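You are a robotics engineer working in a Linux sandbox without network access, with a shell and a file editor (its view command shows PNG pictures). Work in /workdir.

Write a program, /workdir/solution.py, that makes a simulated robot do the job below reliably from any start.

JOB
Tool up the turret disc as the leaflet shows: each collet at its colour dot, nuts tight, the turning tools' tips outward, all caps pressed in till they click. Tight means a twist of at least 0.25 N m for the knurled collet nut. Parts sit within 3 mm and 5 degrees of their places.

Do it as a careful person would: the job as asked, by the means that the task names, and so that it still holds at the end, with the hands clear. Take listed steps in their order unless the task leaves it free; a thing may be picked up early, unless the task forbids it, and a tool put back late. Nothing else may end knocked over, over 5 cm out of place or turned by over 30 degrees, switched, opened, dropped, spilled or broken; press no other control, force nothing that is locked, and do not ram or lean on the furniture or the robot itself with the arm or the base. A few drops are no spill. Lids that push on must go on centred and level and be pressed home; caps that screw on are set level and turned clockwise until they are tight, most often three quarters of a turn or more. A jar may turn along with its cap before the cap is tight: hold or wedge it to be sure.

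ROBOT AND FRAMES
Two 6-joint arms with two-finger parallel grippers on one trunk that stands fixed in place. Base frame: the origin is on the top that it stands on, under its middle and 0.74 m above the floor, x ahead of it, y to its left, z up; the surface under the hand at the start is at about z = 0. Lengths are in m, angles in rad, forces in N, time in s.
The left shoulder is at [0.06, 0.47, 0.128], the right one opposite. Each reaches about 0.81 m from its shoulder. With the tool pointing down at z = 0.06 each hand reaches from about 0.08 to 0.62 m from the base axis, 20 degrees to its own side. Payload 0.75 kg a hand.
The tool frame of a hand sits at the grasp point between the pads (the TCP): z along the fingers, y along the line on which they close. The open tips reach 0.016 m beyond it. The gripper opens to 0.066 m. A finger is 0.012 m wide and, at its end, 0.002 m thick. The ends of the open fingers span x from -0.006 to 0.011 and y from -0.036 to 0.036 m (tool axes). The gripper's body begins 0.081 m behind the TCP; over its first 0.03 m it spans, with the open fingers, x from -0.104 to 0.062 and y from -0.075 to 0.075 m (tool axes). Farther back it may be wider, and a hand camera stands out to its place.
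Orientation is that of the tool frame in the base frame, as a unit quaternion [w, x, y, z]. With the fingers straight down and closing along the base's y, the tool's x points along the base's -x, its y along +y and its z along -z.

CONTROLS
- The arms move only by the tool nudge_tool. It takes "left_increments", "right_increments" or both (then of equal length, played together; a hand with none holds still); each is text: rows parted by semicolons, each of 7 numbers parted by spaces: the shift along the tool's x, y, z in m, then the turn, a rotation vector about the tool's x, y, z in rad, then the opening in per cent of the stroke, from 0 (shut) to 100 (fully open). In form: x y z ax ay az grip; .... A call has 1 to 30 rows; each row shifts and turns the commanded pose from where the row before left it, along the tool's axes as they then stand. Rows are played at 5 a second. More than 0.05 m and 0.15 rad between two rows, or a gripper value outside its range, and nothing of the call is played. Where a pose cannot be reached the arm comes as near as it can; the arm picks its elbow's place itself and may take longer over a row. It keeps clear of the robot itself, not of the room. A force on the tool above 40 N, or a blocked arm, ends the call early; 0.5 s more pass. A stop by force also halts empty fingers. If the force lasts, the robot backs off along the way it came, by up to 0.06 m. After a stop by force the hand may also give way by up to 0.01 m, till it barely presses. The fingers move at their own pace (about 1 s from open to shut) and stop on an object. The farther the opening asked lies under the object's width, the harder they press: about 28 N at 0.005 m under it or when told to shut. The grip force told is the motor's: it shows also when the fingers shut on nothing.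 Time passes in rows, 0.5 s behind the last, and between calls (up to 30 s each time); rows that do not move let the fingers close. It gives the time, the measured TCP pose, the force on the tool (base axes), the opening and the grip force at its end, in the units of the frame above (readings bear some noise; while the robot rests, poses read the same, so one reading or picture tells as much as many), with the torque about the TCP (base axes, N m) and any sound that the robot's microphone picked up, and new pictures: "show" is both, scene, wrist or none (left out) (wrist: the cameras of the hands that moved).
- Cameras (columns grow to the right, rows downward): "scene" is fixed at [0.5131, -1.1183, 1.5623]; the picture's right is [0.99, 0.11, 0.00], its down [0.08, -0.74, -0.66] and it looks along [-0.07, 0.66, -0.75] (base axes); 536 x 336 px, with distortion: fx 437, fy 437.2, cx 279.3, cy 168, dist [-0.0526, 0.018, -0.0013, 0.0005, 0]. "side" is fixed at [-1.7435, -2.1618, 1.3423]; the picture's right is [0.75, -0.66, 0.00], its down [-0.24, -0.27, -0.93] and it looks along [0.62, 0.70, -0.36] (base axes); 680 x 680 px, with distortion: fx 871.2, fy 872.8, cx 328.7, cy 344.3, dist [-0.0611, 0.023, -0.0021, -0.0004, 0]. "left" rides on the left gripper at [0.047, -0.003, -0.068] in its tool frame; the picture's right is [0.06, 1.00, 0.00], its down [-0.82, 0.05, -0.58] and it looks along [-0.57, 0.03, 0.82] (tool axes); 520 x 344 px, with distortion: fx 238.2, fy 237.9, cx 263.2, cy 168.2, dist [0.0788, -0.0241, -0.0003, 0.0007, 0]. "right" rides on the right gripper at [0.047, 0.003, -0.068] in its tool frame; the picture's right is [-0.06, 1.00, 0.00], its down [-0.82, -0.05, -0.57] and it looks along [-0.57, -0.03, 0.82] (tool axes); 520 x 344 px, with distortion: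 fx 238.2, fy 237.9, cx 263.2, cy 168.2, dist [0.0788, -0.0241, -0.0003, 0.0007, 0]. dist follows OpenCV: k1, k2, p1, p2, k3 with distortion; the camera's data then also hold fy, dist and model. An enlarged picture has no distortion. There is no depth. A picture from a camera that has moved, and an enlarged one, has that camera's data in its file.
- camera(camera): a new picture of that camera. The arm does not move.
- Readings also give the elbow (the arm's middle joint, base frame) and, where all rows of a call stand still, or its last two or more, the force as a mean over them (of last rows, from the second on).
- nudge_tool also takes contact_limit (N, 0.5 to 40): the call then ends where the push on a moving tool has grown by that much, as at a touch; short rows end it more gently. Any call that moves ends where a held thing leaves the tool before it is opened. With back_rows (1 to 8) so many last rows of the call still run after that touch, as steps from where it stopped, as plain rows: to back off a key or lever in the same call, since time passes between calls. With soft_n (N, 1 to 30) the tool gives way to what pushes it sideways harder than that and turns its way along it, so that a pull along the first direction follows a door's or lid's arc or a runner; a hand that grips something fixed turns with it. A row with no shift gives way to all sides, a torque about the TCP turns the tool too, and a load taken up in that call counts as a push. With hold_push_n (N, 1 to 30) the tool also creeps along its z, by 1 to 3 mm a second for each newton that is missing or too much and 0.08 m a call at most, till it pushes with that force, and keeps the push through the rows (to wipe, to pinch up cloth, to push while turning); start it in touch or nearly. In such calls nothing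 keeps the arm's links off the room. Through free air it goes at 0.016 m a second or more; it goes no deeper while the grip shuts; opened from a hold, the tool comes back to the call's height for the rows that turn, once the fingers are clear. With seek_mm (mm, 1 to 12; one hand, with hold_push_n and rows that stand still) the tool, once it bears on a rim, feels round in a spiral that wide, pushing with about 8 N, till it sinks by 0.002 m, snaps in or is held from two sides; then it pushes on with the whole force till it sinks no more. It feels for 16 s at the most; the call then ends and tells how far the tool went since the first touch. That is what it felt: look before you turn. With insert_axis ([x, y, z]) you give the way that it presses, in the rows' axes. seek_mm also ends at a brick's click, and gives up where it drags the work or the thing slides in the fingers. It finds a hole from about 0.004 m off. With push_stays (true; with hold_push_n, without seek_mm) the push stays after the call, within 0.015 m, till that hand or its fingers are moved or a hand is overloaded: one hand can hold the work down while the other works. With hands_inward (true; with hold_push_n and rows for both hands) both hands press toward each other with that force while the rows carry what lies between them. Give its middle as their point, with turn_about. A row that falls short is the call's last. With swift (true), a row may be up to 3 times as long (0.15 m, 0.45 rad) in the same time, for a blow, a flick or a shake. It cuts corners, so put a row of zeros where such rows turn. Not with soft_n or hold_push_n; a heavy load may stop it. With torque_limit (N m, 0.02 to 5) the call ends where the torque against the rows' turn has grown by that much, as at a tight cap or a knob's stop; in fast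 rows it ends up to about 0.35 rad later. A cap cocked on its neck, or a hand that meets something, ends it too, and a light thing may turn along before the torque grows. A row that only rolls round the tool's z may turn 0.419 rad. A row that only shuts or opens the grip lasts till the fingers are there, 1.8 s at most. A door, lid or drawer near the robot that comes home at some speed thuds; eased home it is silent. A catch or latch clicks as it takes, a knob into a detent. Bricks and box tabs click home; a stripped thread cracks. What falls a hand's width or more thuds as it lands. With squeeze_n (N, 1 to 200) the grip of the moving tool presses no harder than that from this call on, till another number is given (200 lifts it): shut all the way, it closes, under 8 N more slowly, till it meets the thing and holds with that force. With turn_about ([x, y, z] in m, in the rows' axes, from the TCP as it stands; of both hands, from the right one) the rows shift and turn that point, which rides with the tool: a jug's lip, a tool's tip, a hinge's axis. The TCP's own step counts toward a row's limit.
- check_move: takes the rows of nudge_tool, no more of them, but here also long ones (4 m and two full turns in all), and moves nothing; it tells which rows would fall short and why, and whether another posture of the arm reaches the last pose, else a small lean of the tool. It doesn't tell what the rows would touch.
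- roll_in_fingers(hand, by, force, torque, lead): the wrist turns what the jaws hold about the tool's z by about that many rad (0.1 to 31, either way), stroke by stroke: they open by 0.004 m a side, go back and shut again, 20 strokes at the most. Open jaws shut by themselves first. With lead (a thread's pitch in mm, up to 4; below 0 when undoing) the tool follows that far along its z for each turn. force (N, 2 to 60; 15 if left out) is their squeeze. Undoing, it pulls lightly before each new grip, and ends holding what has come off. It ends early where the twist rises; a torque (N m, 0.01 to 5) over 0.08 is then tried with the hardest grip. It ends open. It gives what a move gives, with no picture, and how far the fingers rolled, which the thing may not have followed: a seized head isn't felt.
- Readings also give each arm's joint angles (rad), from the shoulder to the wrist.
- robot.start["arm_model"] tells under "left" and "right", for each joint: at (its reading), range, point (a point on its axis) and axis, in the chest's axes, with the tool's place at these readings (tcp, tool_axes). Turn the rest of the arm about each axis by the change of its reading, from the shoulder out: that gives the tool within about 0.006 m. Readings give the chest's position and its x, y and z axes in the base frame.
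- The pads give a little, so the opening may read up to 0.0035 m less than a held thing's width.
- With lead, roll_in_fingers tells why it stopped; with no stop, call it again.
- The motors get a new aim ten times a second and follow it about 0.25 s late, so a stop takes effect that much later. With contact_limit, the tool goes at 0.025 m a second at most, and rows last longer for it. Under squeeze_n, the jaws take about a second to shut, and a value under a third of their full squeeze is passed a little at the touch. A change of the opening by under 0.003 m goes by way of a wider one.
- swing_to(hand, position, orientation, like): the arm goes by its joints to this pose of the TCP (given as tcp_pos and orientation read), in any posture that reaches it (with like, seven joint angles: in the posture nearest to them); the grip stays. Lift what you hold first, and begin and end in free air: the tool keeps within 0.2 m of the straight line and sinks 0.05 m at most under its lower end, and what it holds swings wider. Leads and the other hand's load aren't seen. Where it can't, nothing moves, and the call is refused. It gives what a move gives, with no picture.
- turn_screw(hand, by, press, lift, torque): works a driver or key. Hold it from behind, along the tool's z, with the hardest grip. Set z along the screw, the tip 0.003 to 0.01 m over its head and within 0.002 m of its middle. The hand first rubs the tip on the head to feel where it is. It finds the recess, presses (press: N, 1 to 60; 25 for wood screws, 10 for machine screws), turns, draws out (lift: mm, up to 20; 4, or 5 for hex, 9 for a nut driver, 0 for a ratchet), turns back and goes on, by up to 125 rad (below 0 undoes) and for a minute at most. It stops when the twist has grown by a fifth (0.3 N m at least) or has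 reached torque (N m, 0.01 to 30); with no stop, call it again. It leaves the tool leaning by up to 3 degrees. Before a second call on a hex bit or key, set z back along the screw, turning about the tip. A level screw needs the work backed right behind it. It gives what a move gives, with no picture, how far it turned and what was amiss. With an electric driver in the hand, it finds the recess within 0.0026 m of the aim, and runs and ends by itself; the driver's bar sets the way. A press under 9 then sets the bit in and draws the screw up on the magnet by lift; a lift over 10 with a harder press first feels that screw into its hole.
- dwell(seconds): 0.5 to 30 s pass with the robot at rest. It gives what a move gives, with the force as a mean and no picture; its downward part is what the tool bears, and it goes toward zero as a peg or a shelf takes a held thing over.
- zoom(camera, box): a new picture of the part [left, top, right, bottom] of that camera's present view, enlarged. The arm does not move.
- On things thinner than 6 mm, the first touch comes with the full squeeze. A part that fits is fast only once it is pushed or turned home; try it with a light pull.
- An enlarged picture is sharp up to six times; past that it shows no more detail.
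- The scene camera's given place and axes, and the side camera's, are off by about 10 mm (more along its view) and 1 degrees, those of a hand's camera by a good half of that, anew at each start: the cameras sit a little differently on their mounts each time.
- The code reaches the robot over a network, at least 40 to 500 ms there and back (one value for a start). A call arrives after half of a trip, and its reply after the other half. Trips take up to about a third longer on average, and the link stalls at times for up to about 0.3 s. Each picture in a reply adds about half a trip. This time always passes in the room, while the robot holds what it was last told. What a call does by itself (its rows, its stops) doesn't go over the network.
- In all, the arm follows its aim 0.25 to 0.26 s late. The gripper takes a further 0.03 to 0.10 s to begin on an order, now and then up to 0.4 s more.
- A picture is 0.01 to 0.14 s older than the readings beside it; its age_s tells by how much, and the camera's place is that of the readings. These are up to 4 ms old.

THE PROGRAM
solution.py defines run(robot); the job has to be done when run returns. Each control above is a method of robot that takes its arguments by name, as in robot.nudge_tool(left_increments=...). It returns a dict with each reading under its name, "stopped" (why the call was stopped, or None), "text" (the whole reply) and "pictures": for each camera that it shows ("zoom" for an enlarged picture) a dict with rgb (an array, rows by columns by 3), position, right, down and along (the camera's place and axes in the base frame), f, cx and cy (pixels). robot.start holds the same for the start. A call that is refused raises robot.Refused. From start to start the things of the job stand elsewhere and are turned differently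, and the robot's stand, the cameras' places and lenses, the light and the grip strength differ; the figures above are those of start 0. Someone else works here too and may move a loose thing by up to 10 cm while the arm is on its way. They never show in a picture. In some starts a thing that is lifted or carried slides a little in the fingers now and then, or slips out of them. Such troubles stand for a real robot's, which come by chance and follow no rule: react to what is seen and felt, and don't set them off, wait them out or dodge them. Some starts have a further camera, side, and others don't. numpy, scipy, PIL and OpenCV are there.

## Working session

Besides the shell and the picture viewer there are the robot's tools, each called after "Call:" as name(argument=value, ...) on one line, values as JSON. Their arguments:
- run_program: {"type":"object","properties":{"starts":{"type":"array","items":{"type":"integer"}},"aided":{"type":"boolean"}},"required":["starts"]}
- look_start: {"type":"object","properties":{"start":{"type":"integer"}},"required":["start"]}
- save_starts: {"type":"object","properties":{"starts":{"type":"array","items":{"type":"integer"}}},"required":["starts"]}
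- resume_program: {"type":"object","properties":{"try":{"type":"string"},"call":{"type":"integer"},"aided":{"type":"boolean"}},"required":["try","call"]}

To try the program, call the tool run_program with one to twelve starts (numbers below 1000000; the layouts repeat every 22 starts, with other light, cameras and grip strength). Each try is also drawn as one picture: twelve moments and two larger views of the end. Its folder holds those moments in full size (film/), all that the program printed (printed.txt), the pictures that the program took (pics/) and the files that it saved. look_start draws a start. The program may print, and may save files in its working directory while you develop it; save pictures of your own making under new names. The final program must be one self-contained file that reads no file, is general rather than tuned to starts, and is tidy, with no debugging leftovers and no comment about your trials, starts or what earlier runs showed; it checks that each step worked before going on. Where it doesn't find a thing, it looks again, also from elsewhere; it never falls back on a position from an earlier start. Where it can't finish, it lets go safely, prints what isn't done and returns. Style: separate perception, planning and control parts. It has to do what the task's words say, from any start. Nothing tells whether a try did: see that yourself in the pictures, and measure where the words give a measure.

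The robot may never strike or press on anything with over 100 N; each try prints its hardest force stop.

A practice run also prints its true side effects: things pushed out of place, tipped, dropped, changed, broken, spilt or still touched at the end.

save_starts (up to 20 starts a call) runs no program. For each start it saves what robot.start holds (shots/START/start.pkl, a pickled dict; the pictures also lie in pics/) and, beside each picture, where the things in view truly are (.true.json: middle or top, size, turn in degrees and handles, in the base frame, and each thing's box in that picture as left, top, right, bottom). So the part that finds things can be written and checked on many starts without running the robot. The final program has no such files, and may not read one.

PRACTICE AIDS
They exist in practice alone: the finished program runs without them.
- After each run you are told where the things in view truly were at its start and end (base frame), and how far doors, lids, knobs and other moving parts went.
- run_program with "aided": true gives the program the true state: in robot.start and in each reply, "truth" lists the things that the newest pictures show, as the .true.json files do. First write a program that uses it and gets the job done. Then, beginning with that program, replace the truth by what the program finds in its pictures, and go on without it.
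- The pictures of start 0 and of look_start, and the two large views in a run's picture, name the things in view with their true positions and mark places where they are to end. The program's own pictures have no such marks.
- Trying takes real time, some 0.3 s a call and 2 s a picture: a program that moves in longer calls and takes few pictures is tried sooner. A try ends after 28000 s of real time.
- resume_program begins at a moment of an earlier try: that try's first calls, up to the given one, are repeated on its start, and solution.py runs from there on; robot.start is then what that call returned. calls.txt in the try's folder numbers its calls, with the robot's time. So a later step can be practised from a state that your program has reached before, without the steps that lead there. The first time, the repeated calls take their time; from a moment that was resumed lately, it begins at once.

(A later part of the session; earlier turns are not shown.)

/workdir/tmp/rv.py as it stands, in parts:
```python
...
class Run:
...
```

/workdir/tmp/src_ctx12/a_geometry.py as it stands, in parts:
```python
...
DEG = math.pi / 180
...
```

Call:
run_program(starts=[147,148,149,150,151,152,153,154])

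```text
start 147: the program ran to its end; ended at 362 s after 153 calls; force stops 0; side effects: tu hub is still touched; picture: runs/038_start147/film.png
truly, at the start (base frame, m): collet holder middle [0.192, 0.118, 0.037], turned -125.0 degrees; red collet middle [0.422, -0.201, 0.038], turned -102.0 degrees; gold spot drill middle [0.491, -0.194, 0.037], turned -102.0 degrees; collet holder middle [0.27, 0.207, 0.037], turned -106.0 degrees; yellow collet middle [0.407, -0.274, 0.038], turned -102.0 degrees; black twist drill middle [0.481, -0.241, 0.042], turned -102.0 degrees; collet holder middle [0.615, 0.359, 0.037], turned -103.0 degrees; green collet middle [0.391, -0.348, 0.038], turned -102.0 degrees; silver reamer middle [0.471, -0.288, 0.041], turned -102.0 degrees; turning holder middle [0.147, 0.293, 0.023], turned -103.0 degrees; black facing tool middle [0.453, -0.333, 0.039], turned -102.0 degrees; turning holder middle [0.265, 0.441, 0.037], turned -11.0 degrees; silver threading tool middle [0.443, -0.38, 0.039], turned -102.0 degrees; knurled collet nut middle [0.167, -0.006, 0.013], turned 158.0 degrees; knurled collet nut middle [0.148, -0.164, 0.013], turned 32.0 degrees; knurled collet nut middle [0.22, -0.235, 0.013], turned 168.0 degrees
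truly, at the end (base frame, m): collet holder middle [0.192, 0.118, 0.037], turned -125.0 degrees; red collet middle [0.422, -0.201, 0.038], turned -102.0 degrees; gold spot drill middle [0.491, -0.194, 0.037], turned -102.0 degrees; collet holder middle [0.27, 0.207, 0.037], turned -106.0 degrees; yellow collet middle [0.407, -0.274, 0.038], turned -102.0 degrees; black twist drill middle [0.481, -0.241, 0.042], turned -102.0 degrees; collet holder middle [0.615, 0.359, 0.037], turned -103.0 degrees; green collet middle [0.391, -0.348, 0.038], turned -102.0 degrees; silver reamer middle [0.471, -0.288, 0.041], turned -102.0 degrees; turning holder middle [0.147, 0.293, 0.023], turned -103.0 degrees; black facing tool middle [0.453, -0.333, 0.039], turned -102.0 degrees; turning holder middle [0.265, 0.441, 0.037], turned -11.0 degrees; silver threading tool middle [0.443, -0.38, 0.039], turned -102.0 degrees; knurled collet nut middle [0.167, -0.006, 0.013], turned 158.0 degrees; knurled collet nut middle [0.148, -0.164, 0.013], turned 32.0 degrees; knurled collet nut middle [0.22, -0.235, 0.013], turned 168.0 degrees
Traceback (most recent call last):
  File "solution.py", line 31, in rot
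    return cv2.Rodrigues(np.asarray(vector, float))[0]
           ~~~~~~~~~~~~~^^^^^^^^^^^^^^^^^^^^^^^^^^^
  File "solution.py", line 2964, in _alarm
    def _alarm(*a): raise Abort('no call for long')
                    ^^^^^^^^^^^^^^^^^^^^^^^^^^^^^^^
<run_path>.Abort: no call for long
calls 153 troubles 0 real 909

start 148: the program ran to its end; ended at 383 s after 176 calls; force stops 0; side effects: none; picture: runs/038_start148/film.png
truly, at the start (base frame, m): collet holder middle [0.234, 0.432, 0.037], turned 41.0 degrees; red collet middle [0.482, -0.174, 0.038], turned -98.0 degrees; gold spot drill middle [0.55, -0.162, 0.037], turned -98.0 degrees; collet holder middle [0.192, 0.138, 0.037], turned -60.0 degrees; yellow collet middle [0.472, -0.249, 0.038], turned -98.0 degrees; black twist drill middle [0.543, -0.21, 0.042], turned -98.0 degrees; collet holder middle [0.271, 0.139, 0.037], turned 93.0 degrees; green collet middle [0.462, -0.323, 0.038], turned -98.0 degrees; silver reamer middle [0.537, -0.258, 0.041], turned -98.0 degrees; turning holder middle [0.211, 0.338, 0.037], turned 80.0 degrees; black facing tool middle [0.522, -0.304, 0.039], turned -98.0 degrees; turning holder middle [0.553, 0.357, 0.037], turned -35.0 degrees; silver threading tool middle [0.516, -0.352, 0.039], turned -98.0 degrees; knurled collet nut middle [0.316, -0.216, 0.013], turned 96.0 degrees; knurled collet nut middle [0.341, -0.302, 0.013], turned -116.0 degrees; knurled collet nut middle [0.241, -0.272, 0.013], turned -137.0 degrees
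truly, at the end (base frame, m): collet holder middle [0.234, 0.432, 0.037], turned 41.0 degrees; red collet middle [0.482, -0.174, 0.038], turned -98.0 degrees; gold spot drill middle [0.55, -0.162, 0.037], turned -98.0 degrees; collet holder middle [0.192, 0.138, 0.037], turned -60.0 degrees; yellow collet middle [0.472, -0.249, 0.038], turned -98.0 degrees; black twist drill middle [0.543, -0.21, 0.042], turned -98.0 degrees; collet holder middle [0.271, 0.139, 0.037], turned 93.0 degrees; green collet middle [0.462, -0.323, 0.038], turned -98.0 degrees; silver reamer middle [0.537, -0.258, 0.041], turned -98.0 degrees; turning holder middle [0.211, 0.338, 0.037], turned 80.0 degrees; black facing tool middle [0.522, -0.304, 0.039], turned -98.0 degrees; turning holder middle [0.553, 0.357, 0.037], turned -35.0 degrees; silver threading tool middle [0.516, -0.352, 0.039], turned -98.0 degrees; knurled collet nut middle [0.316, -0.216, 0.013], turned 96.0 degrees; knurled collet nut middle [0.341, -0.302, 0.013], turned -116.0 degrees; knurled collet nut middle [0.241, -0.272, 0.013], turned -137.0 degrees
Traceback (most recent call last):
  File "solution.py", line 31, in rot
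    return cv2.Rodrigues(np.asarray(vector, float))[0]
           ~~~~~~~~~~~~~^^^^^^^^^^^^^^^^^^^^^^^^^^^
  File "solution.py", line 2964, in _alarm
    def _alarm(*a): raise Abort('no call for long')
                    ^^^^^^^^^^^^^^^^^^^^^^^^^^^^^^^
<run_path>.Abort: no call for long
calls 176 troubles 0 real 932

start 149: the program ran to its end; ended at 335 s after 139 calls; force stops 0; side effects: none; picture: runs/038_start149/film.png
truly, at the start (base frame, m): collet holder middle [0.336, 0.626, 0.037], turned -87.0 degrees; red collet middle [0.417, -0.074, 0.038], turned -66.0 degrees; gold spot drill middle [0.469, -0.028, 0.037], turned -66.0 degrees; collet holder middle [0.576, 0.428, 0.037], turned 129.0 degrees; yellow collet middle [0.448, -0.143, 0.038], turned -66.0 degrees; black twist drill middle [0.488, -0.072, 0.042], turned -66.0 degrees; collet holder middle [0.563, 0.514, 0.023], turned 174.0 degrees; green collet middle [0.479, -0.211, 0.038], turned -66.0 degrees; silver reamer middle [0.508, -0.115, 0.041], turned -66.0 degrees; turning holder middle [0.538, 0.256, 0.037], turned -73.0 degrees; black facing tool middle [0.52, -0.163, 0.039], turned -66.0 degrees; turning holder middle [0.142, 0.503, 0.045], turned 180.0 degrees; silver threading tool middle [0.54, -0.206, 0.039], turned -66.0 degrees; knurled collet nut middle [0.158, -0.059, 0.013], turned 68.0 degrees; knurled collet nut middle [0.26, -0.091, 0.013], turned -179.0 degrees; knurled collet nut middle [0.216, -0.286, 0.013], turned 2.0 degrees
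truly, at the end (base frame, m): collet holder middle [0.457, 0.643, 0.023], turned 58.0 degrees; red collet middle [0.417, -0.074, 0.038], turned -66.0 degrees; gold spot drill middle [0.469, -0.028, 0.037], turned -66.0 degrees; collet holder middle [0.576, 0.428, 0.037], turned 129.0 degrees; yellow collet middle [0.448, -0.143, 0.038], turned -66.0 degrees; black twist drill middle [0.488, -0.072, 0.042], turned -66.0 degrees; collet holder middle [0.563, 0.514, 0.023], turned 174.0 degrees; green collet middle [0.479, -0.211, 0.038], turned -66.0 degrees; silver reamer middle [0.508, -0.115, 0.041], turned -66.0 degrees; turning holder middle [0.538, 0.256, 0.037], turned -73.0 degrees; black facing tool middle [0.52, -0.163, 0.039], turned -66.0 degrees; turning holder middle [0.238, 0.519, 0.023], turned 128.0 degrees; silver threading tool middle [0.54, -0.206, 0.039], turned -66.0 degrees; knurled collet nut middle [0.158, -0.059, 0.013], turned 68.0 degrees; knurled collet nut middle [0.26, -0.091, 0.013], turned -179.0 degrees; knurled collet nut middle [0.216, -0.286, 0.013], turned 2.0 degrees
Traceback (most recent call last):
  File "solution.py", line 287, in seen_from
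    cosine = (out * radius - up * (z - height)) / (out * math.hypot(x, y) + 1e-12)
                                                         ~~~~~~~~~~^^^^^^
  File "solution.py", line 2964, in _alarm
    def _alarm(*a): raise Abort('no call for long')
                    ^^^^^^^^^^^^^^^^^^^^^^^^^^^^^^^
<run_path>.Abort: no call for long
calls 139 troubles 0 real 933

start 150: the program ran to its end; ended at 358 s after 138 calls; force stops 0; side effects: none; picture: runs/038_start150/film.png
truly, at the start (base frame, m): collet holder middle [0.098, 0.213, 0.037], turned -127.0 degrees; red collet middle [0.49, -0.096, 0.038], turned -90.0 degrees; gold spot drill middle [0.556, -0.075, 0.037], turned -90.0 degrees; collet holder middle [0.203, 0.354, 0.037], turned -90.0 degrees; yellow collet middle [0.49, -0.171, 0.038], turned -90.0 degrees; black twist drill middle [0.556, -0.123, 0.042], turned -90.0 degrees; collet holder middle [0.458, 0.236, 0.037], turned -50.0 degrees; green collet middle [0.49, -0.246, 0.038], turned -90.0 degrees; silver reamer middle [0.556, -0.171, 0.041], turned -90.0 degrees; turning holder middle [0.589, 0.404, 0.037], turned -29.0 degrees; black facing tool middle [0.548, -0.219, 0.039], turned -90.0 degrees; turning holder middle [0.547, 0.193, 0.037], turned 36.0 degrees; silver threading tool middle [0.548, -0.267, 0.039], turned -90.0 degrees; knurled collet nut middle [0.225, 0.002, 0.013], turned -128.0 degrees; knurled collet nut middle [0.255, -0.071, 0.013], turned 105.0 degrees; knurled collet nut middle [0.147, -0.179, 0.013], turned -71.0 degrees
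truly, at the end (base frame, m): collet holder middle [0.098, 0.213, 0.037], turned -127.0 degrees; red collet middle [0.49, -0.096, 0.038], turned -90.0 degrees; collet holder middle [0.203, 0.354, 0.037], turned -90.0 degrees; yellow collet middle [0.49, -0.171, 0.038], turned -90.0 degrees; black twist drill middle [0.556, -0.123, 0.042], turned -90.0 degrees; collet holder middle [0.458, 0.236, 0.037], turned -50.0 degrees; green collet middle [0.49, -0.246, 0.038], turned -90.0 degrees; silver reamer middle [0.556, -0.171, 0.041], turned -90.0 degrees; turning holder middle [0.589, 0.404, 0.037], turned -29.0 degrees; black facing tool middle [0.548, -0.219, 0.039], turned -90.0 degrees; turning holder middle [0.547, 0.193, 0.037], turned 36.0 degrees; silver threading tool middle [0.548, -0.267, 0.039], turned -90.0 degrees; knurled collet nut middle [0.225, 0.002, 0.013], turned -128.0 degrees; knurled collet nut middle [0.255, -0.071, 0.013], turned 105.0 degrees; knurled collet nut middle [0.147, -0.179, 0.013], turned -71.0 degrees; blue blanking cap middle [0.189, 0.127, 0.012], turned 103.0 degrees
Traceback (most recent call last):
  File "solution.py", line 2964, in _alarm
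    def _alarm(*a): raise Abort('no call for long')
                    ^^^^^^^^^^^^^^^^^^^^^^^^^^^^^^^
<run_path>.Abort: no call for long
calls 138 troubles 0 real 904

start 151: the program ran to its end; ended at 377 s after 136 calls; force stops 0; side effects: none; picture: runs/038_start151/film.png
truly, at the start (base frame, m): collet holder middle [0.149, 0.201, 0.037], turned -43.0 degrees; red collet middle [0.338, -0.097, 0.038], turned -98.0 degrees; gold spot drill middle [0.407, -0.085, 0.037], turned -98.0 degrees; collet holder middle [0.215, 0.695, 0.023], turned -127.0 degrees; yellow collet middle [0.328, -0.171, 0.038], turned -98.0 degrees; black twist drill middle [0.4, -0.133, 0.042], turned -98.0 degrees; collet holder middle [0.037, 0.277, 0.023], turned 68.0 degrees; green collet middle [0.317, -0.245, 0.038], turned -98.0 degrees; silver reamer middle [0.393, -0.18, 0.041], turned -98.0 degrees; turning holder middle [0.406, 0.218, 0.037], turned 174.0 degrees; black facing tool middle [0.378, -0.227, 0.039], turned -98.0 degrees; turning holder middle [0.515, 0.408, 0.037], turned -112.0 degrees; silver threading tool middle [0.371, -0.274, 0.039], turned -98.0 degrees; knurled collet nut middle [0.142, -0.017, 0.013], turned 138.0 degrees; knurled collet nut middle [0.11, -0.107, 0.013], turned 39.0 degrees; knurled collet nut middle [0.243, -0.09, 0.013], turned -96.0 degrees
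truly, at the end (base frame, m): collet holder middle [0.149, 0.201, 0.037], turned -43.0 degrees; red collet middle [0.338, -0.097, 0.038], turned -98.0 degrees; gold spot drill middle [0.407, -0.085, 0.037], turned -98.0 degrees; collet holder middle [0.215, 0.695, 0.023], turned -127.0 degrees; yellow collet middle [0.328, -0.171, 0.038], turned -98.0 degrees; black twist drill middle [0.4, -0.133, 0.042], turned -98.0 degrees; collet holder middle [0.037, 0.277, 0.023], turned 68.0 degrees; green collet middle [0.317, -0.245, 0.038], turned -98.0 degrees; silver reamer middle [0.393, -0.18, 0.041], turned -98.0 degrees; turning holder middle [0.406, 0.218, 0.037], turned 174.0 degrees; black facing tool middle [0.378, -0.227, 0.039], turned -98.0 degrees; turning holder middle [0.515, 0.408, 0.037], turned -112.0 degrees; silver threading tool middle [0.371, -0.274, 0.039], turned -98.0 degrees; knurled collet nut middle [0.142, -0.017, 0.013], turned 138.0 degrees; knurled collet nut middle [0.11, -0.107, 0.013], turned 39.0 degrees; knurled collet nut middle [0.243, -0.09, 0.013], turned -96.0 degrees
Traceback (most recent call last):
  File "solution.py", line 907, in fit_pose
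    *match, weights = match_edges(view, shape, local, pixels, [(s, into @ f) for s, f in others])
                                                               ^^^^^^^^^^^^^
  File "solution.py", line 2964, in _alarm
    def _alarm(*a): raise Abort('no call for long')
                    ^^^^^^^^^^^^^^^^^^^^^^^^^^^^^^^
<run_path>.Abort: no call for long
calls 136 troubles 0 real 904

start 152: the program did not end by itself; ended at 322 s after 131 calls; force stops 0; side effects: none; picture: runs/038_start152/film.png
truly, at the start (base frame, m): collet holder middle [0.27, 0.581, 0.037], turned 79.0 degrees; red collet middle [0.289, -0.111, 0.038], turned -76.0 degrees; gold spot drill middle [0.348, -0.075, 0.037], turned -76.0 degrees; collet holder middle [0.448, 0.115, 0.037], turned 95.0 degrees; yellow collet middle [0.308, -0.184, 0.038], turned -76.0 degrees; black twist drill middle [0.36, -0.121, 0.042], turned -76.0 degrees; collet holder middle [0.425, 0.196, 0.037], turned 112.0 degrees; green collet middle [0.326, -0.257, 0.038], turned -76.0 degrees; silver reamer middle [0.372, -0.168, 0.041], turned -76.0 degrees; turning holder middle [0.407, 0.553, 0.037], turned 118.0 degrees; black facing tool middle [0.375, -0.216, 0.039], turned -76.0 degrees; turning holder middle [0.219, 0.74, 0.026], turned 79.0 degrees; silver threading tool middle [0.387, -0.263, 0.039], turned -76.0 degrees; knurled collet nut middle [0.114, -0.002, 0.013], turned -122.0 degrees; knurled collet nut middle [0.147, -0.138, 0.013], turned -170.0 degrees; knurled collet nut middle [0.003, -0.213, 0.013], turned -102.0 degrees
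truly, at the end (base frame, m): collet holder middle [0.27, 0.581, 0.037], turned 79.0 degrees; red collet middle [0.289, -0.111, 0.038], turned -76.0 degrees; collet holder middle [0.448, 0.115, 0.037], turned 95.0 degrees; yellow collet middle [0.308, -0.184, 0.038], turned -76.0 degrees; black twist drill middle [0.36, -0.121, 0.042], turned -76.0 degrees; collet holder middle [0.425, 0.196, 0.037], turned 112.0 degrees; green collet middle [0.326, -0.257, 0.038], turned -76.0 degrees; silver reamer middle [0.372, -0.168, 0.041], turned -76.0 degrees; turning holder middle [0.407, 0.553, 0.037], turned 118.0 degrees; black facing tool middle [0.375, -0.216, 0.039], turned -76.0 degrees; turning holder middle [0.219, 0.74, 0.026], turned 79.0 degrees; silver threading tool middle [0.387, -0.263, 0.039], turned -76.0 degrees; knurled collet nut middle [0.114, -0.002, 0.013], turned -122.0 degrees; knurled collet nut middle [0.147, -0.138, 0.013], turned -170.0 degrees; knurled collet nut middle [0.003, -0.213, 0.013], turned -102.0 degrees; blue blanking cap middle [0.035, 0.304, 0.012], turned -25.0 degrees

start 153: the program ran to its end; ended at 352 s after 140 calls; force stops 0; side effects: none; picture: runs/038_start153/film.png
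truly, at the start (base frame, m): collet holder middle [0.34, 0.514, 0.037], turned 169.0 degrees; red collet middle [0.445, -0.144, 0.038], turned -123.0 degrees; gold spot drill middle [0.512, -0.162, 0.037], turned -123.0 degrees; collet holder middle [0.281, 0.22, 0.037], turned 94.0 degrees; yellow collet middle [0.404, -0.207, 0.038], turned -123.0 degrees; black twist drill middle [0.486, -0.202, 0.042], turned -123.0 degrees; collet holder middle [0.161, 0.226, 0.037], turned -24.0 degrees; green collet middle [0.364, -0.27, 0.038], turned -123.0 degrees; silver reamer middle [0.46, -0.243, 0.041], turned -123.0 degrees; turning holder middle [0.597, 0.369, 0.037], turned 83.0 degrees; black facing tool middle [0.427, -0.278, 0.039], turned -123.0 degrees; turning holder middle [0.523, 0.132, 0.037], turned 107.0 degrees; silver threading tool middle [0.401, -0.319, 0.039], turned -123.0 degrees; knurled collet nut middle [0.209, -0.108, 0.013], turned 65.0 degrees; knurled collet nut middle [0.237, -0.204, 0.013], turned 18.0 degrees; knurled collet nut middle [0.127, -0.183, 0.013], turned -158.0 degrees
truly, at the end (base frame, m): collet holder middle [0.34, 0.514, 0.037], turned 169.0 degrees; red collet middle [0.445, -0.144, 0.038], turned -123.0 degrees; collet holder middle [0.281, 0.22, 0.037], turned 94.0 degrees; yellow collet middle [0.404, -0.207, 0.038], turned -123.0 degrees; black twist drill middle [0.486, -0.202, 0.042], turned -123.0 degrees; collet holder middle [0.161, 0.226, 0.037], turned -24.0 degrees; green collet middle [0.364, -0.27, 0.038], turned -123.0 degrees; silver reamer middle [0.46, -0.243, 0.041], turned -123.0 degrees; turning holder middle [0.597, 0.369, 0.037], turned 83.0 degrees; black facing tool middle [0.427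, -0.278, 0.039], turned -123.0 degrees; turning holder middle [0.523, 0.132, 0.037], turned 107.0 degrees; silver threading tool middle [0.401, -0.319, 0.039], turned -123.0 degrees; knurled collet nut middle [0.209, -0.108, 0.013], turned 65.0 degrees; knurled collet nut middle [0.237, -0.204, 0.013], turned 18.0 degrees; knurled collet nut middle [0.127, -0.183, 0.013], turned -158.0 degrees; blue blanking cap middle [0.114, 0.057, 0.012], turned 99.0 degrees
Traceback (most recent call last):
  File "solution.py", line 2964, in _alarm
    def _alarm(*a): raise Abort('no call for long')
                    ^^^^^^^^^^^^^^^^^^^^^^^^^^^^^^^
<run_path>.Abort: no call for long
calls 140 troubles 0 real 932

start 154: the program ran to its end; ended at 399 s after 188 calls; force stops 0; side effects: tu blank2 is still touched; picture: runs/038_start154/film.png
truly, at the start (base frame, m): collet holder middle [0.351, 0.59, 0.037], turned -6.0 degrees; red collet middle [0.386, -0.119, 0.038], turned -90.0 degrees; gold spot drill middle [0.452, -0.098, 0.037], turned -90.0 degrees; collet holder middle [0.215, 0.288, 0.023], turned 144.0 degrees; yellow collet middle [0.386, -0.194, 0.038], turned -90.0 degrees; black twist drill middle [0.452, -0.146, 0.042], turned -90.0 degrees; collet holder middle [0.226, 0.214, 0.037], turned -161.0 degrees; green collet middle [0.386, -0.269, 0.038], turned -90.0 degrees; silver reamer middle [0.452, -0.194, 0.041], turned -90.0 degrees; turning holder middle [0.626, 0.483, 0.037], turned 120.0 degrees; black facing tool middle [0.443, -0.242, 0.039], turned -90.0 degrees; turning holder middle [0.532, 0.228, 0.037], turned -162.0 degrees; silver threading tool middle [0.444, -0.29, 0.039], turned -90.0 degrees; knurled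 collet nut middle [0.208, 0.031, 0.013], turned -90.0 degrees; knurled collet nut middle [0.293, -0.125, 0.013], turned 59.0 degrees; knurled collet nut middle [0.248, -0.215, 0.013], turned 95.0 degrees
truly, at the end (base frame, m): collet holder middle [0.351, 0.59, 0.037], turned -6.0 degrees; red collet middle [0.386, -0.119, 0.038], turned -90.0 degrees; gold spot drill middle [0.452, -0.098, 0.037], turned -90.0 degrees; collet holder middle [0.215, 0.288, 0.023], turned 144.0 degrees; yellow collet middle [0.386, -0.194, 0.038], turned -90.0 degrees; black twist drill middle [0.452, -0.146, 0.042], turned -90.0 degrees; collet holder middle [0.226, 0.214, 0.037], turned -161.0 degrees; green collet middle [0.386, -0.269, 0.038], turned -90.0 degrees; silver reamer middle [0.452, -0.194, 0.041], turned -90.0 degrees; turning holder middle [0.626, 0.483, 0.037], turned 120.0 degrees; black facing tool middle [0.443, -0.242, 0.039], turned -90.0 degrees; turning holder middle [0.532, 0.228, 0.037], turned -162.0 degrees; silver threading tool middle [0.444, -0.29, 0.039], turned -90.0 degrees; knurled collet nut middle [0.208, 0.031, 0.013], turned -90.0 degrees; knurled collet nut middle [0.293, -0.125, 0.013], turned 59.0 degrees; knurled collet nut middle [0.248, -0.215, 0.013], turned 95.0 degrees
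Traceback (most recent call last):
  File "solution.py", line 31, in rot
    return cv2.Rodrigues(np.asarray(vector, float))[0]
           ~~~~~~~~~~~~~^^^^^^^^^^^^^^^^^^^^^^^^^^^
  File "solution.py", line 2964, in _alarm
    def _alarm(*a): raise Abort('no call for long')
                    ^^^^^^^^^^^^^^^^^^^^^^^^^^^^^^^
<run_path>.Abort: no call for long
calls 188 troubles 0 real 933
```

```bash
cd /workdir; for s in 147 148 149 150 151 152 153 154; do echo "-- $s"; grep "==" runs/038_start$s/dev.txt | tail -3; tail -1 runs/038_start$s/dev.txt | cut -c1-150; done; ls -la --time-style=full-iso runs/038_start148/pics | awk '{print $7,$9}' | sort | sed -n '3p;30p;60p;$p'; nproc; uptime
```

```text
-- 147
[0] == the survey t=0 real 0
[139] == the orange cap in the middle t=326 real 330
[148]  grabbed gap 50.7 [-0.3  0.1 -0.7  0.2  0.  -0.3]
-- 148
[0] == the survey t=0 real 0
[135] == the orange cap in the middle t=314 real 329
[173] == the blue cap at station 3 t=370 real 363
[173] pick blue cap [ 83.9 126.5  11.1] up 1.0 r p-19 h16 w32 c0.1 o48
-- 149
[0] == the survey t=0 real 0
[0] == the survey t=0 real 0
-- 150
[0] == the survey t=0 real 0
[0] == the survey t=0 real 0
-- 151
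[0] == the survey t=0 real 0
[0] == the survey t=0 real 0
-- 152
[0] == the survey t=0 real 0
[0] == the survey t=0 real 0
-- 153
[0] == the survey t=0 real 0
[0] == the survey t=0 real 0
-- 154
[0] == the survey t=0 real 0
[138] == the orange cap in the middle t=321 real 325
[174] == the blue cap at station 3 t=379 real 358
[186] insert the blue cap at station 3 l p-14 h13 w32 c0.5 o48
00:00:00.000000000 000_left.png
00:00:00.000000000 035_left.json
00:00:00.000000000 081_left.json
12:13:52.912862601 ..
2
 12:14:14 up 13:15,  0 users,  load average: 11.72, 16.98, 10.35
```

View /workdir/runs/038_start149/film.png

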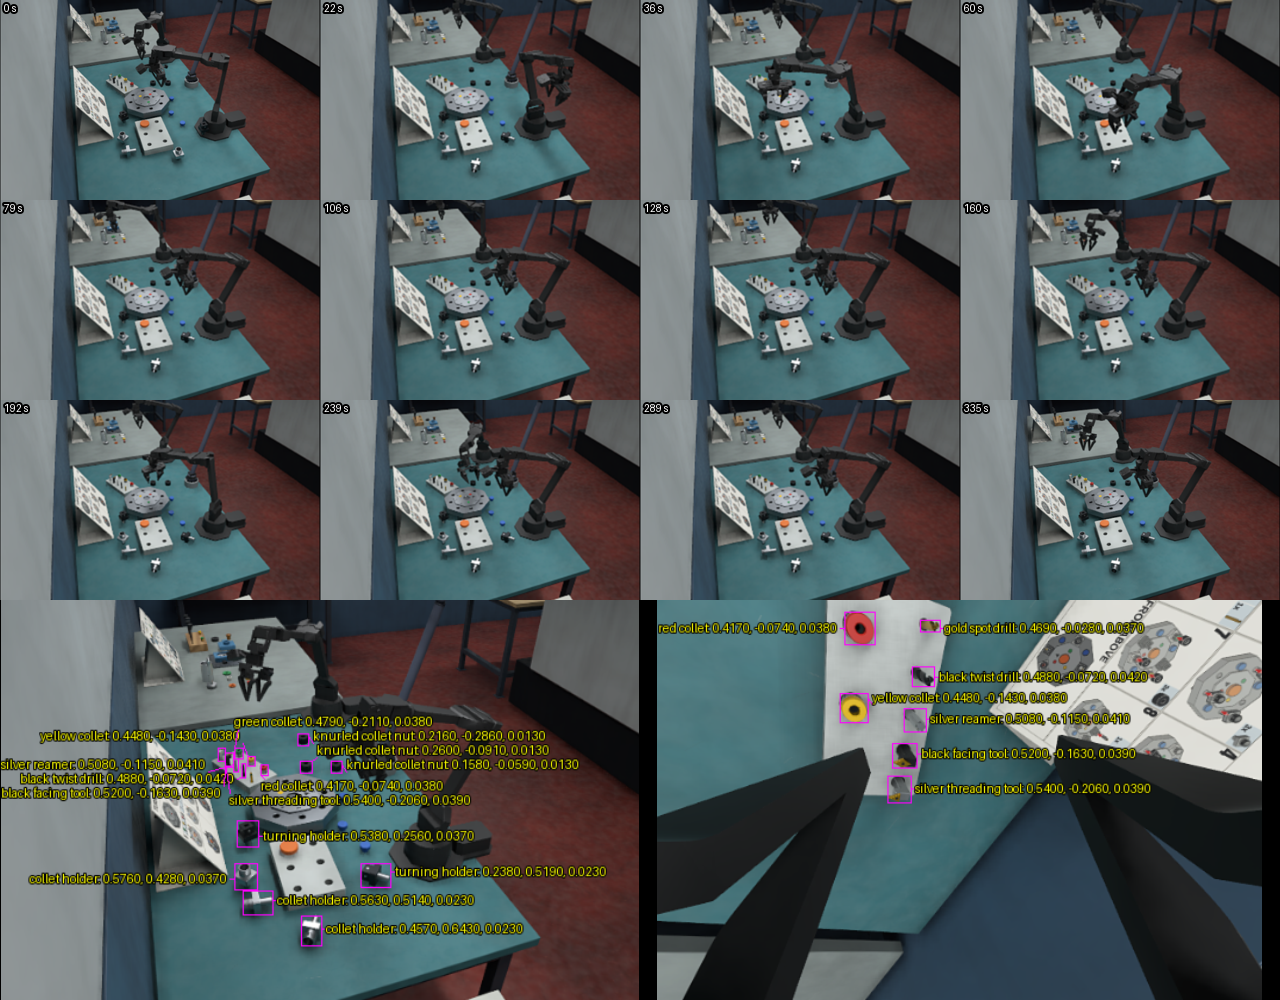

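```bash
cd /workdir; free -m; cat /sys/fs/cgroup/memory.max /sys/fs/cgroup/memory.peak /sys/fs/cgroup/memory.events 2>/dev/null; dmesg 2>/dev/null | tail -5; df -h /workdir /tmp | cat; du -sh runs shots tmp; ps aux --sort=-rss | head -5 | cut -c1-200; cat src/h_search.py
```

```text
               total        used        free      shared  buff/cache   available
Mem:            3984         356        3589          13         260        3628
Swap:              0           0           0
Filesystem      Size  Used Avail Use% Mounted on
/dev/vda        252G  5.8G   76G   8% /
/dev/vda        252G  5.8G   76G   8% /
3.4G	runs
85M	shots
833M	tmp
USER       PID %CPU %MEM    VSZ   RSS TTY      STAT START   TIME COMMAND
root         1  0.3  0.3  69040 15476 ?        S<Ll Dec22   2:56 /process_api --firecracker-init --addr 0.0.0.0:2024 --max-ws-buffer-size 32768 --block-local-connections --log-vsock-port 5002 --contro
agent    12067  0.0  0.1   7112  4236 ?        R    12:14   0:00 ps aux --sort=-rss
agent      443  0.0  0.0   6076  3572 ?        Ss   Dec22   0:01 bash /dev/fd/3
LOOKALIKES = {"steel": ("grey", "white", "steel"), "white": ("grey", "white"), "yellow": ("yellow", "gold"),
              "gold": ("yellow", "gold")}
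REFLECTIONS = {"steel": ("table", "black"), "black": ("grey",)}


def find_disc_in(view):
    """The disc's pose from its three colour dots and its edges, or None."""
    level = (DISC_LEVEL + HUB_HEIGHT) * MM
    spots = []
    for colour in COLLET_STATIONS:
        _, _, stats, centres = cv2.connectedComponentsWithStats(view.colours[colour].astype(np.uint8))
        centres = centres[(stats[:, 4] > 12) & (stats[:, 4] < 2500)]
        spots.append(view.on_level(centres, level)[:, :2] @ (1, 1j) if len(centres) else [])
    pattern = np.array([dot(colour)[:2, 3] @ (1, 1j) for colour in COLLET_STATIONS])
    offsets, eye, fits = pattern - pattern.mean(), view.frame[:3, 3], []
    for triple in map(np.array, itertools.product(*spots)):
        factor = np.vdot(offsets, triple - triple.mean()) / np.vdot(offsets, offsets)
        if abs(abs(factor) - 1) < 0.25 and np.abs(factor * offsets - triple + triple.mean()).max() < 8 * MM:
            centre = triple.mean() - factor * pattern.mean()
            place = eye + ((centre.real, centre.imag, level) - eye) / abs(factor) - UP * HUB_HEIGHT * MM
            fits.append(fit_pose(DISC.shape, pose(place, rot(UP * np.angle(factor))), [view],
                                 np.array([12, 8, 6, 4, 2]) * MM, [0.02] * 3 + [0.05] * 3))
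    return max((fit for fit in fits if fit.support > 0.42), key=lambda fit: fit.support, default=None)


class Search:
    """Finds things in a set of placed views, by their colours first and then by their edges."""

    PLAIN = 0.46
    LIKELY = 0.38

    def __init__(self, world, views, *apart_from, floor=-np.inf):
        self.world, self.views, self.apart_from = world, views, apart_from
        self.floor = floor   # the level below which what is sought is hidden

    def unexplained(self, view, colour, bodies):
        """Pixels of the colour that no known thing accounts for; NaN where one would look the same."""
        expected = cv2.dilate(view.paint(bodies), np.ones((3, 3)))
        alike = np.isin(expected, [COLOURS.index(name) for name in LOOKALIKES.get(colour, (colour,))])
        if colour == "steel":
            alike |= (expected == COLOURS.index("black")) & ~view.colours["white"]
        glint = 0.5 * (colour == "black") * (view.colours["grey"] & ~view.colours["white"] & (expected == 0))
        return np.where(alike, np.nan, np.maximum(view.colours[colour], glint))

    def seeds(self, kind, most, near=None, within=None):
        """Places on the table and on the fixtures where something of the kind's colour stands out."""
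        world = self.world
        ground = world.ground(world.grid)
        bodies = world.bodies()
        strays = [self.unexplained(view, kind.colour, bodies) for view in self.views]
        high, low = min(kind.shape.radius * 0.6, 0.035), min(apply(rest, kind.shape.middle)[2] for rest in kind.rests)
        heat = np.max([world.mosaic(self.views, strays, world.grid + (ground + height)[..., None] * UP)
                       for height in ([high, low] if low < high - 8 * MM else [high])], axis=0)
        heat *= world.on_table & (ground < 0.075)
        if near is not None:
            heat *= np.linalg.norm(world.grid[..., :2] - near[:2], axis=-1) < within
        size = min(kind.shape.radius, 0.12) / world.CELL
        heat = cv2.GaussianBlur(heat, (0, 0), 0.3 * size)
        spots = []
        while len(spots) < most and heat.max() > 0.08:
            row, column = np.unravel_index(heat.argmax(), heat.shape)
            spots.append(world.grid[row, column] + UP * ground[row, column])
            cv2.circle(heat, (int(column), int(row)), int(max(0.8 * size, 4)), 0, -1)
        return spots

    def best_views(self, spot, radius, count, bodies):
        """The views that show a place best."""
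        ring = spot + np.vstack([np.pad(regular(8, radius * 0.7), ((0, 0), (0, 1))), (0, 0, 0)])
        merits = []
        for view in self.views:
            spots = apply(inverse(view.frame), ring)
            clear = view.shows(view.project(spots)) & (spots[:, 2] > 0.03)
            for shape, frame in bodies:
                if clear.any() and shape.radius > 0.1:
                    back = inverse(frame)
                    clear &= ~shape.hides(apply(back, ring), apply(back, view.frame[:3, 3]))
            merits.append(clear.mean() ** 3 * view.focal[0] / np.linalg.norm(spots[-1]))
        return [self.views[i] for i in np.argsort(merits)[::-1][:count] if merits[i] > 0.15 * max(merits)]

    @staticmethod
    def slide(shape, frame, views, reach):
        """The level shift that lays the shape's outline best on the views' edges, and its score."""
        steps = np.linspace(-reach, reach, 17)
        moves = lattice(steps, steps, [0.0])
        scores, totals = zip(*(outline_scores(view, view.edge_maps, shape, frame, moves) for view in views))
        return sum(scores).max() / (sum(totals) + 10), shift(*moves[sum(scores).argmax()]) @ frame

    def colour_agreement(self, shape, frame, view, strays, bodies):
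        """How well the shape's silhouette covers its colours, and no more of them is left beside it."""
        def range_of(body, place):
            return np.linalg.norm(apply(place, body.middle) - view.frame[:3, 3])

        distance = range_of(shape, frame)
        rack = self.world.rack_round(frame)
        painted = view.paint([(shape, frame)], rack.frame[2, 3] if rack else self.floor)
        clear = ~view.blocked & (view.paint([b for b in bodies if b[0].radius < 0.1 and range_of(*b) < distance]) == 0)
        inside = (painted > 0) & clear
        if inside.sum() < 10:
            return 0.0, 0.0
        right = 0.0
        for number in np.unique(painted[inside]):
            name, area = COLOURS[number], inside & (painted == number)
            glints = np.any([view.colours[other][area] for other in REFLECTIONS.get(name, (name,))], axis=0)
            right += np.maximum(view.colours[name][area], 0.6 * glints) @ np.where(np.isnan(strays[area]), 0.5, 1)
        width = 2 * int(0.012 * view.focal[0] / distance) + 1
        beside = (cv2.dilate(painted, np.ones((width, width))) > 0) & (painted == 0) & clear
        return right / (inside.sum() + (strays[beside] == 1).sum()), math.sqrt(inside.sum())

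    def judge(self, kind, guesses, views, reaches, spread, known=False):
        """Fit each guess to the views; returns the best (score, pose). A known thing may be inside another."""
        bodies = self.world.bodies(*self.apart_from)
        strays = [self.unexplained(view, kind.colour, bodies) for view in views]
        results = [(0.0, guesses[0])]
        for frame in guesses:
            fit = fit_pose(kind.shape, frame, views, np.array(reaches) * MM, spread, others=bodies)
            if known or self.world.has_room(kind.shape, fit.frame, *self.apart_from):
                shares, sizes = np.transpose([self.colour_agreement(kind.shape, fit.frame, view, stray, bodies)
                                              for view, stray in zip(views, strays)])
                support = fit.support * fit.seen / (fit.seen + 10)
                results.append((math.sqrt(support * (shares @ sizes) / max(sizes.sum(), 1)), fit.frame))
        return max(results, key=lambda result: result[0])

    def identify(self, kind, spot):
        """The best resting pose for a thing of the kind near a spot on the ground: (score, pose)."""
        shape = kind.shape
        views = self.best_views(spot + UP * min(0.6 * shape.radius, 0.04), shape.radius, 4, self.world.bodies())
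        if not views:
            return 0.0, shift(*spot)
        large = shape.radius > 0.1
        guesses = []
        for rest in kind.free_rests:
            slid = [self.slide(shape, shift(*spot) @ turn(UP, angle) @ rest, views[:3], max(0.018, 0.3 * shape.radius))
                    for angle in kind.headings(rest, (6 if large else 15) * DEG)]
            guesses += sorted(slid, key=lambda guess: -guess[0])[:3]
        guesses = [frame for _, frame in sorted(guesses, key=lambda guess: -guess[0])[:6]]
        if large:
            return self.judge(kind, guesses, views, (20, 12, 8, 5, 3), [20 * MM, 20 * MM, 0.3 * MM, 0.05 * DEG, 0.05 * DEG, 10 * DEG])
        return self.judge(kind, guesses, views, (5, 3, 2, 1.5), [5 * MM, 5 * MM, 1.5 * MM, 3 * DEG, 3 * DEG, 10 * DEG])

    def identify_upright(self, kind, hole):
        """The best pose for a thing of the kind that stands in a hole: (score, pose)."""
        views = self.best_views(apply(hole, (0, 0, 0.04)), 0.015, 3, self.world.bodies())
        if not views:
            return 0.0, hole
        guesses = [self.slide(kind.shape, hole @ turn(UP, angle), views, 5 * MM) for angle in kind.headings(hole, 45 * DEG)]
        guesses = [frame for _, frame in sorted(guesses, key=lambda guess: -guess[0])[:3]]
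        return self.judge(kind, guesses, views, (3, 2, 1.2), [3 * MM, 3 * MM, MM, 2 * DEG, 2 * DEG, 10 * DEG])

    def find_racked(self, kinds, rack):
        """Share the listed things out among the rack's holes, and add those that are borne out to the world."""
        layouts = []
        for frame in RACK.twins(rack.frame):
            layouts.append([])
            for row, holes in RACK_ROWS:
                row = [kind for kind in row if kind in kinds]
                sightings = [[self.identify_upright(kind, frame @ hole) for hole in holes] for kind in row]
                gains = np.array([[max(score - self.LIKELY, 0) for score, _ in line] for line in sightings])
                gains = gains.reshape(len(row), len(holes))
                layouts[-1] += [(gains[i, k], row[i], sightings[i][k][1]) for i, k in zip(*linear_sum_assignment(-gains))]
        for gain, kind, frame in max(layouts, key=lambda layout: sum(entry[0] for entry in layout)):
            if gain > 0:
                self.world.add(kind, frame)

    def find(self, kinds, near=None, within=None):
        """Add to the world those of the listed things that are plainly seen.

        Returns them, and the (score, kind, pose) of doubtful sightings of the others.
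        """
        wanted, found, tried = list(kinds), [], []
        for spare in (0, 0, 10, 20):
            for kind in dict.fromkeys(wanted):
                for spot in self.seeds(kind, wanted.count(kind) + max(3, spare // len(set(wanted))), near, within):
                    if not any(k is kind and np.linalg.norm(spot - s) < 0.012 for k, s, _, _ in tried):
                        tried.append((kind, spot, *self.identify(kind, spot)))
            before = len(found)
            for kind, _, score, frame in sorted(tried, key=lambda entry: -entry[2]):
                if score > self.PLAIN and kind in wanted and self.world.has_room(kind.shape, frame):
                    found.append(self.world.add(kind, frame))
                    wanted.remove(kind)
            tried = [entry for entry in tried
                     if all(np.linalg.norm(entry[1] - thing.middle) > 0.1 for thing in found[before:])]
        doubtful = [(score, kind, frame) for kind, _, score, frame in tried if kind in wanted and score > 0.25]
        return found, sorted(doubtful, key=lambda entry: -entry[0])
```

```bash
cd /workdir; ls runs/038_start149/ runs/038_start149/film; head -12 runs/038_start149/calls.txt | cut -c1-160; cat > tmp/t92.py <<'E'
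exec(open('/workdir/tmp/rv.py').read())
np.set_printoptions(precision=1,suppress=True,linewidth=200)
R=Run(sys.argv[1])
for n in sorted(R.log)[:int(sys.argv[2])]:
    c=R.log[n]
    if c[1]=='nudge_tool': r=c[3]; print(n,'t %.1f'%r['t'],np.array(r['left_joint angles'])/DEG,np.array(r['left_tcp_pos'])*1000,r.get('heard'))
print(np.array(R.D['start']['left_joint angles'])/DEG)
E
python tmp/t92.py 038_start149 16; python - <<'E'
import cv2,glob,numpy as np
fs=sorted(glob.glob('/workdir/runs/038_start149/film/*'))
ims=[cv2.imread(f) for f in fs[:3]]; print([i.shape for i in ims])
h,w=ims[0].shape[:2]
cv2.imwrite('/workdir/tmp/v.png',np.hstack([cv2.resize(i[int(.25*h):int(.95*h),int(.3*w):int(.85*w)],None,fx=2.2*536/w,fy=2.2*536/w,interpolation=cv2.INTER_CUBIC) for i in ims]))
E
```

```text
runs/038_start149/:
calls.txt
dev.txt
film
film.png
log.pkl
pics
printed.txt
solution.py

runs/038_start149/film:
00_0s.png
01_22s.png
02_36s.png
03_60s.png
04_79s.png
05_106s.png
06_128s.png
07_160s.png
08_192s.png
09_239s.png
10_289s.png
11_335s.png
1 1.0 s nudge_tool
2 4.4 s nudge_tool
3 11.1 s nudge_tool
4 13.8 s nudge_tool
5 16.0 s nudge_tool
6 16.1 s camera
7 18.7 s nudge_tool
8 18.8 s camera
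9 22.4 s nudge_tool
10 22.5 s camera
11 28.0 s nudge_tool
12 28.1 s camera
1 t 1.0 [ 38.2  -1.2   0.   76.4   0.2 105.9  38. ] [326.6 259.3 305.8] None
2 t 4.4 [ 38.2  -1.    0.   75.9   0.2 106.2  38. ] [327.  259.2 307.8] None
3 t 11.1 [ 38.2  -1.    0.   75.7   0.2 106.2  38. ] [327.5 259.  308.4] None
4 t 13.8 [ 38.2  -1.    0.   75.7   0.2 106.2  38. ] [327.6 259.  308.5] None
5 t 16.0 [ 14.8 -33.7   0.  104.1   0.3 114.3   0.3] [204.  430.7 312.7] None
7 t 18.7 [-15.2  11.4   0.   60.4   0.3 113.9  -0.5] [430.  569.6 305.3] None
9 t 22.4 [-91.5 -33.3   0.  104.5   0.5 114.3 -91.6] [ 57.6 619.5 309.3] None
11 t 28.0 [ 30.4  11.5   0.   60.6  -0.7 114.1 -89.7] [390.7 278.4 303.7] None
13 t 31.1 [ 91.1 -21.1   0.   95.9  -1.2 110.1 -89.3] [ 59.5 250.1 309.2] None
15 t 36.2 [ -0.8  14.9   0.   56.6   0.5  99.9 -90.4] [508.9 474.3 300.6] None
[38.2 -3.3  0.  91.9  0.  92.2 38. ]
[(400, 640, 3), (400, 640, 3), (400, 640, 3)]
```

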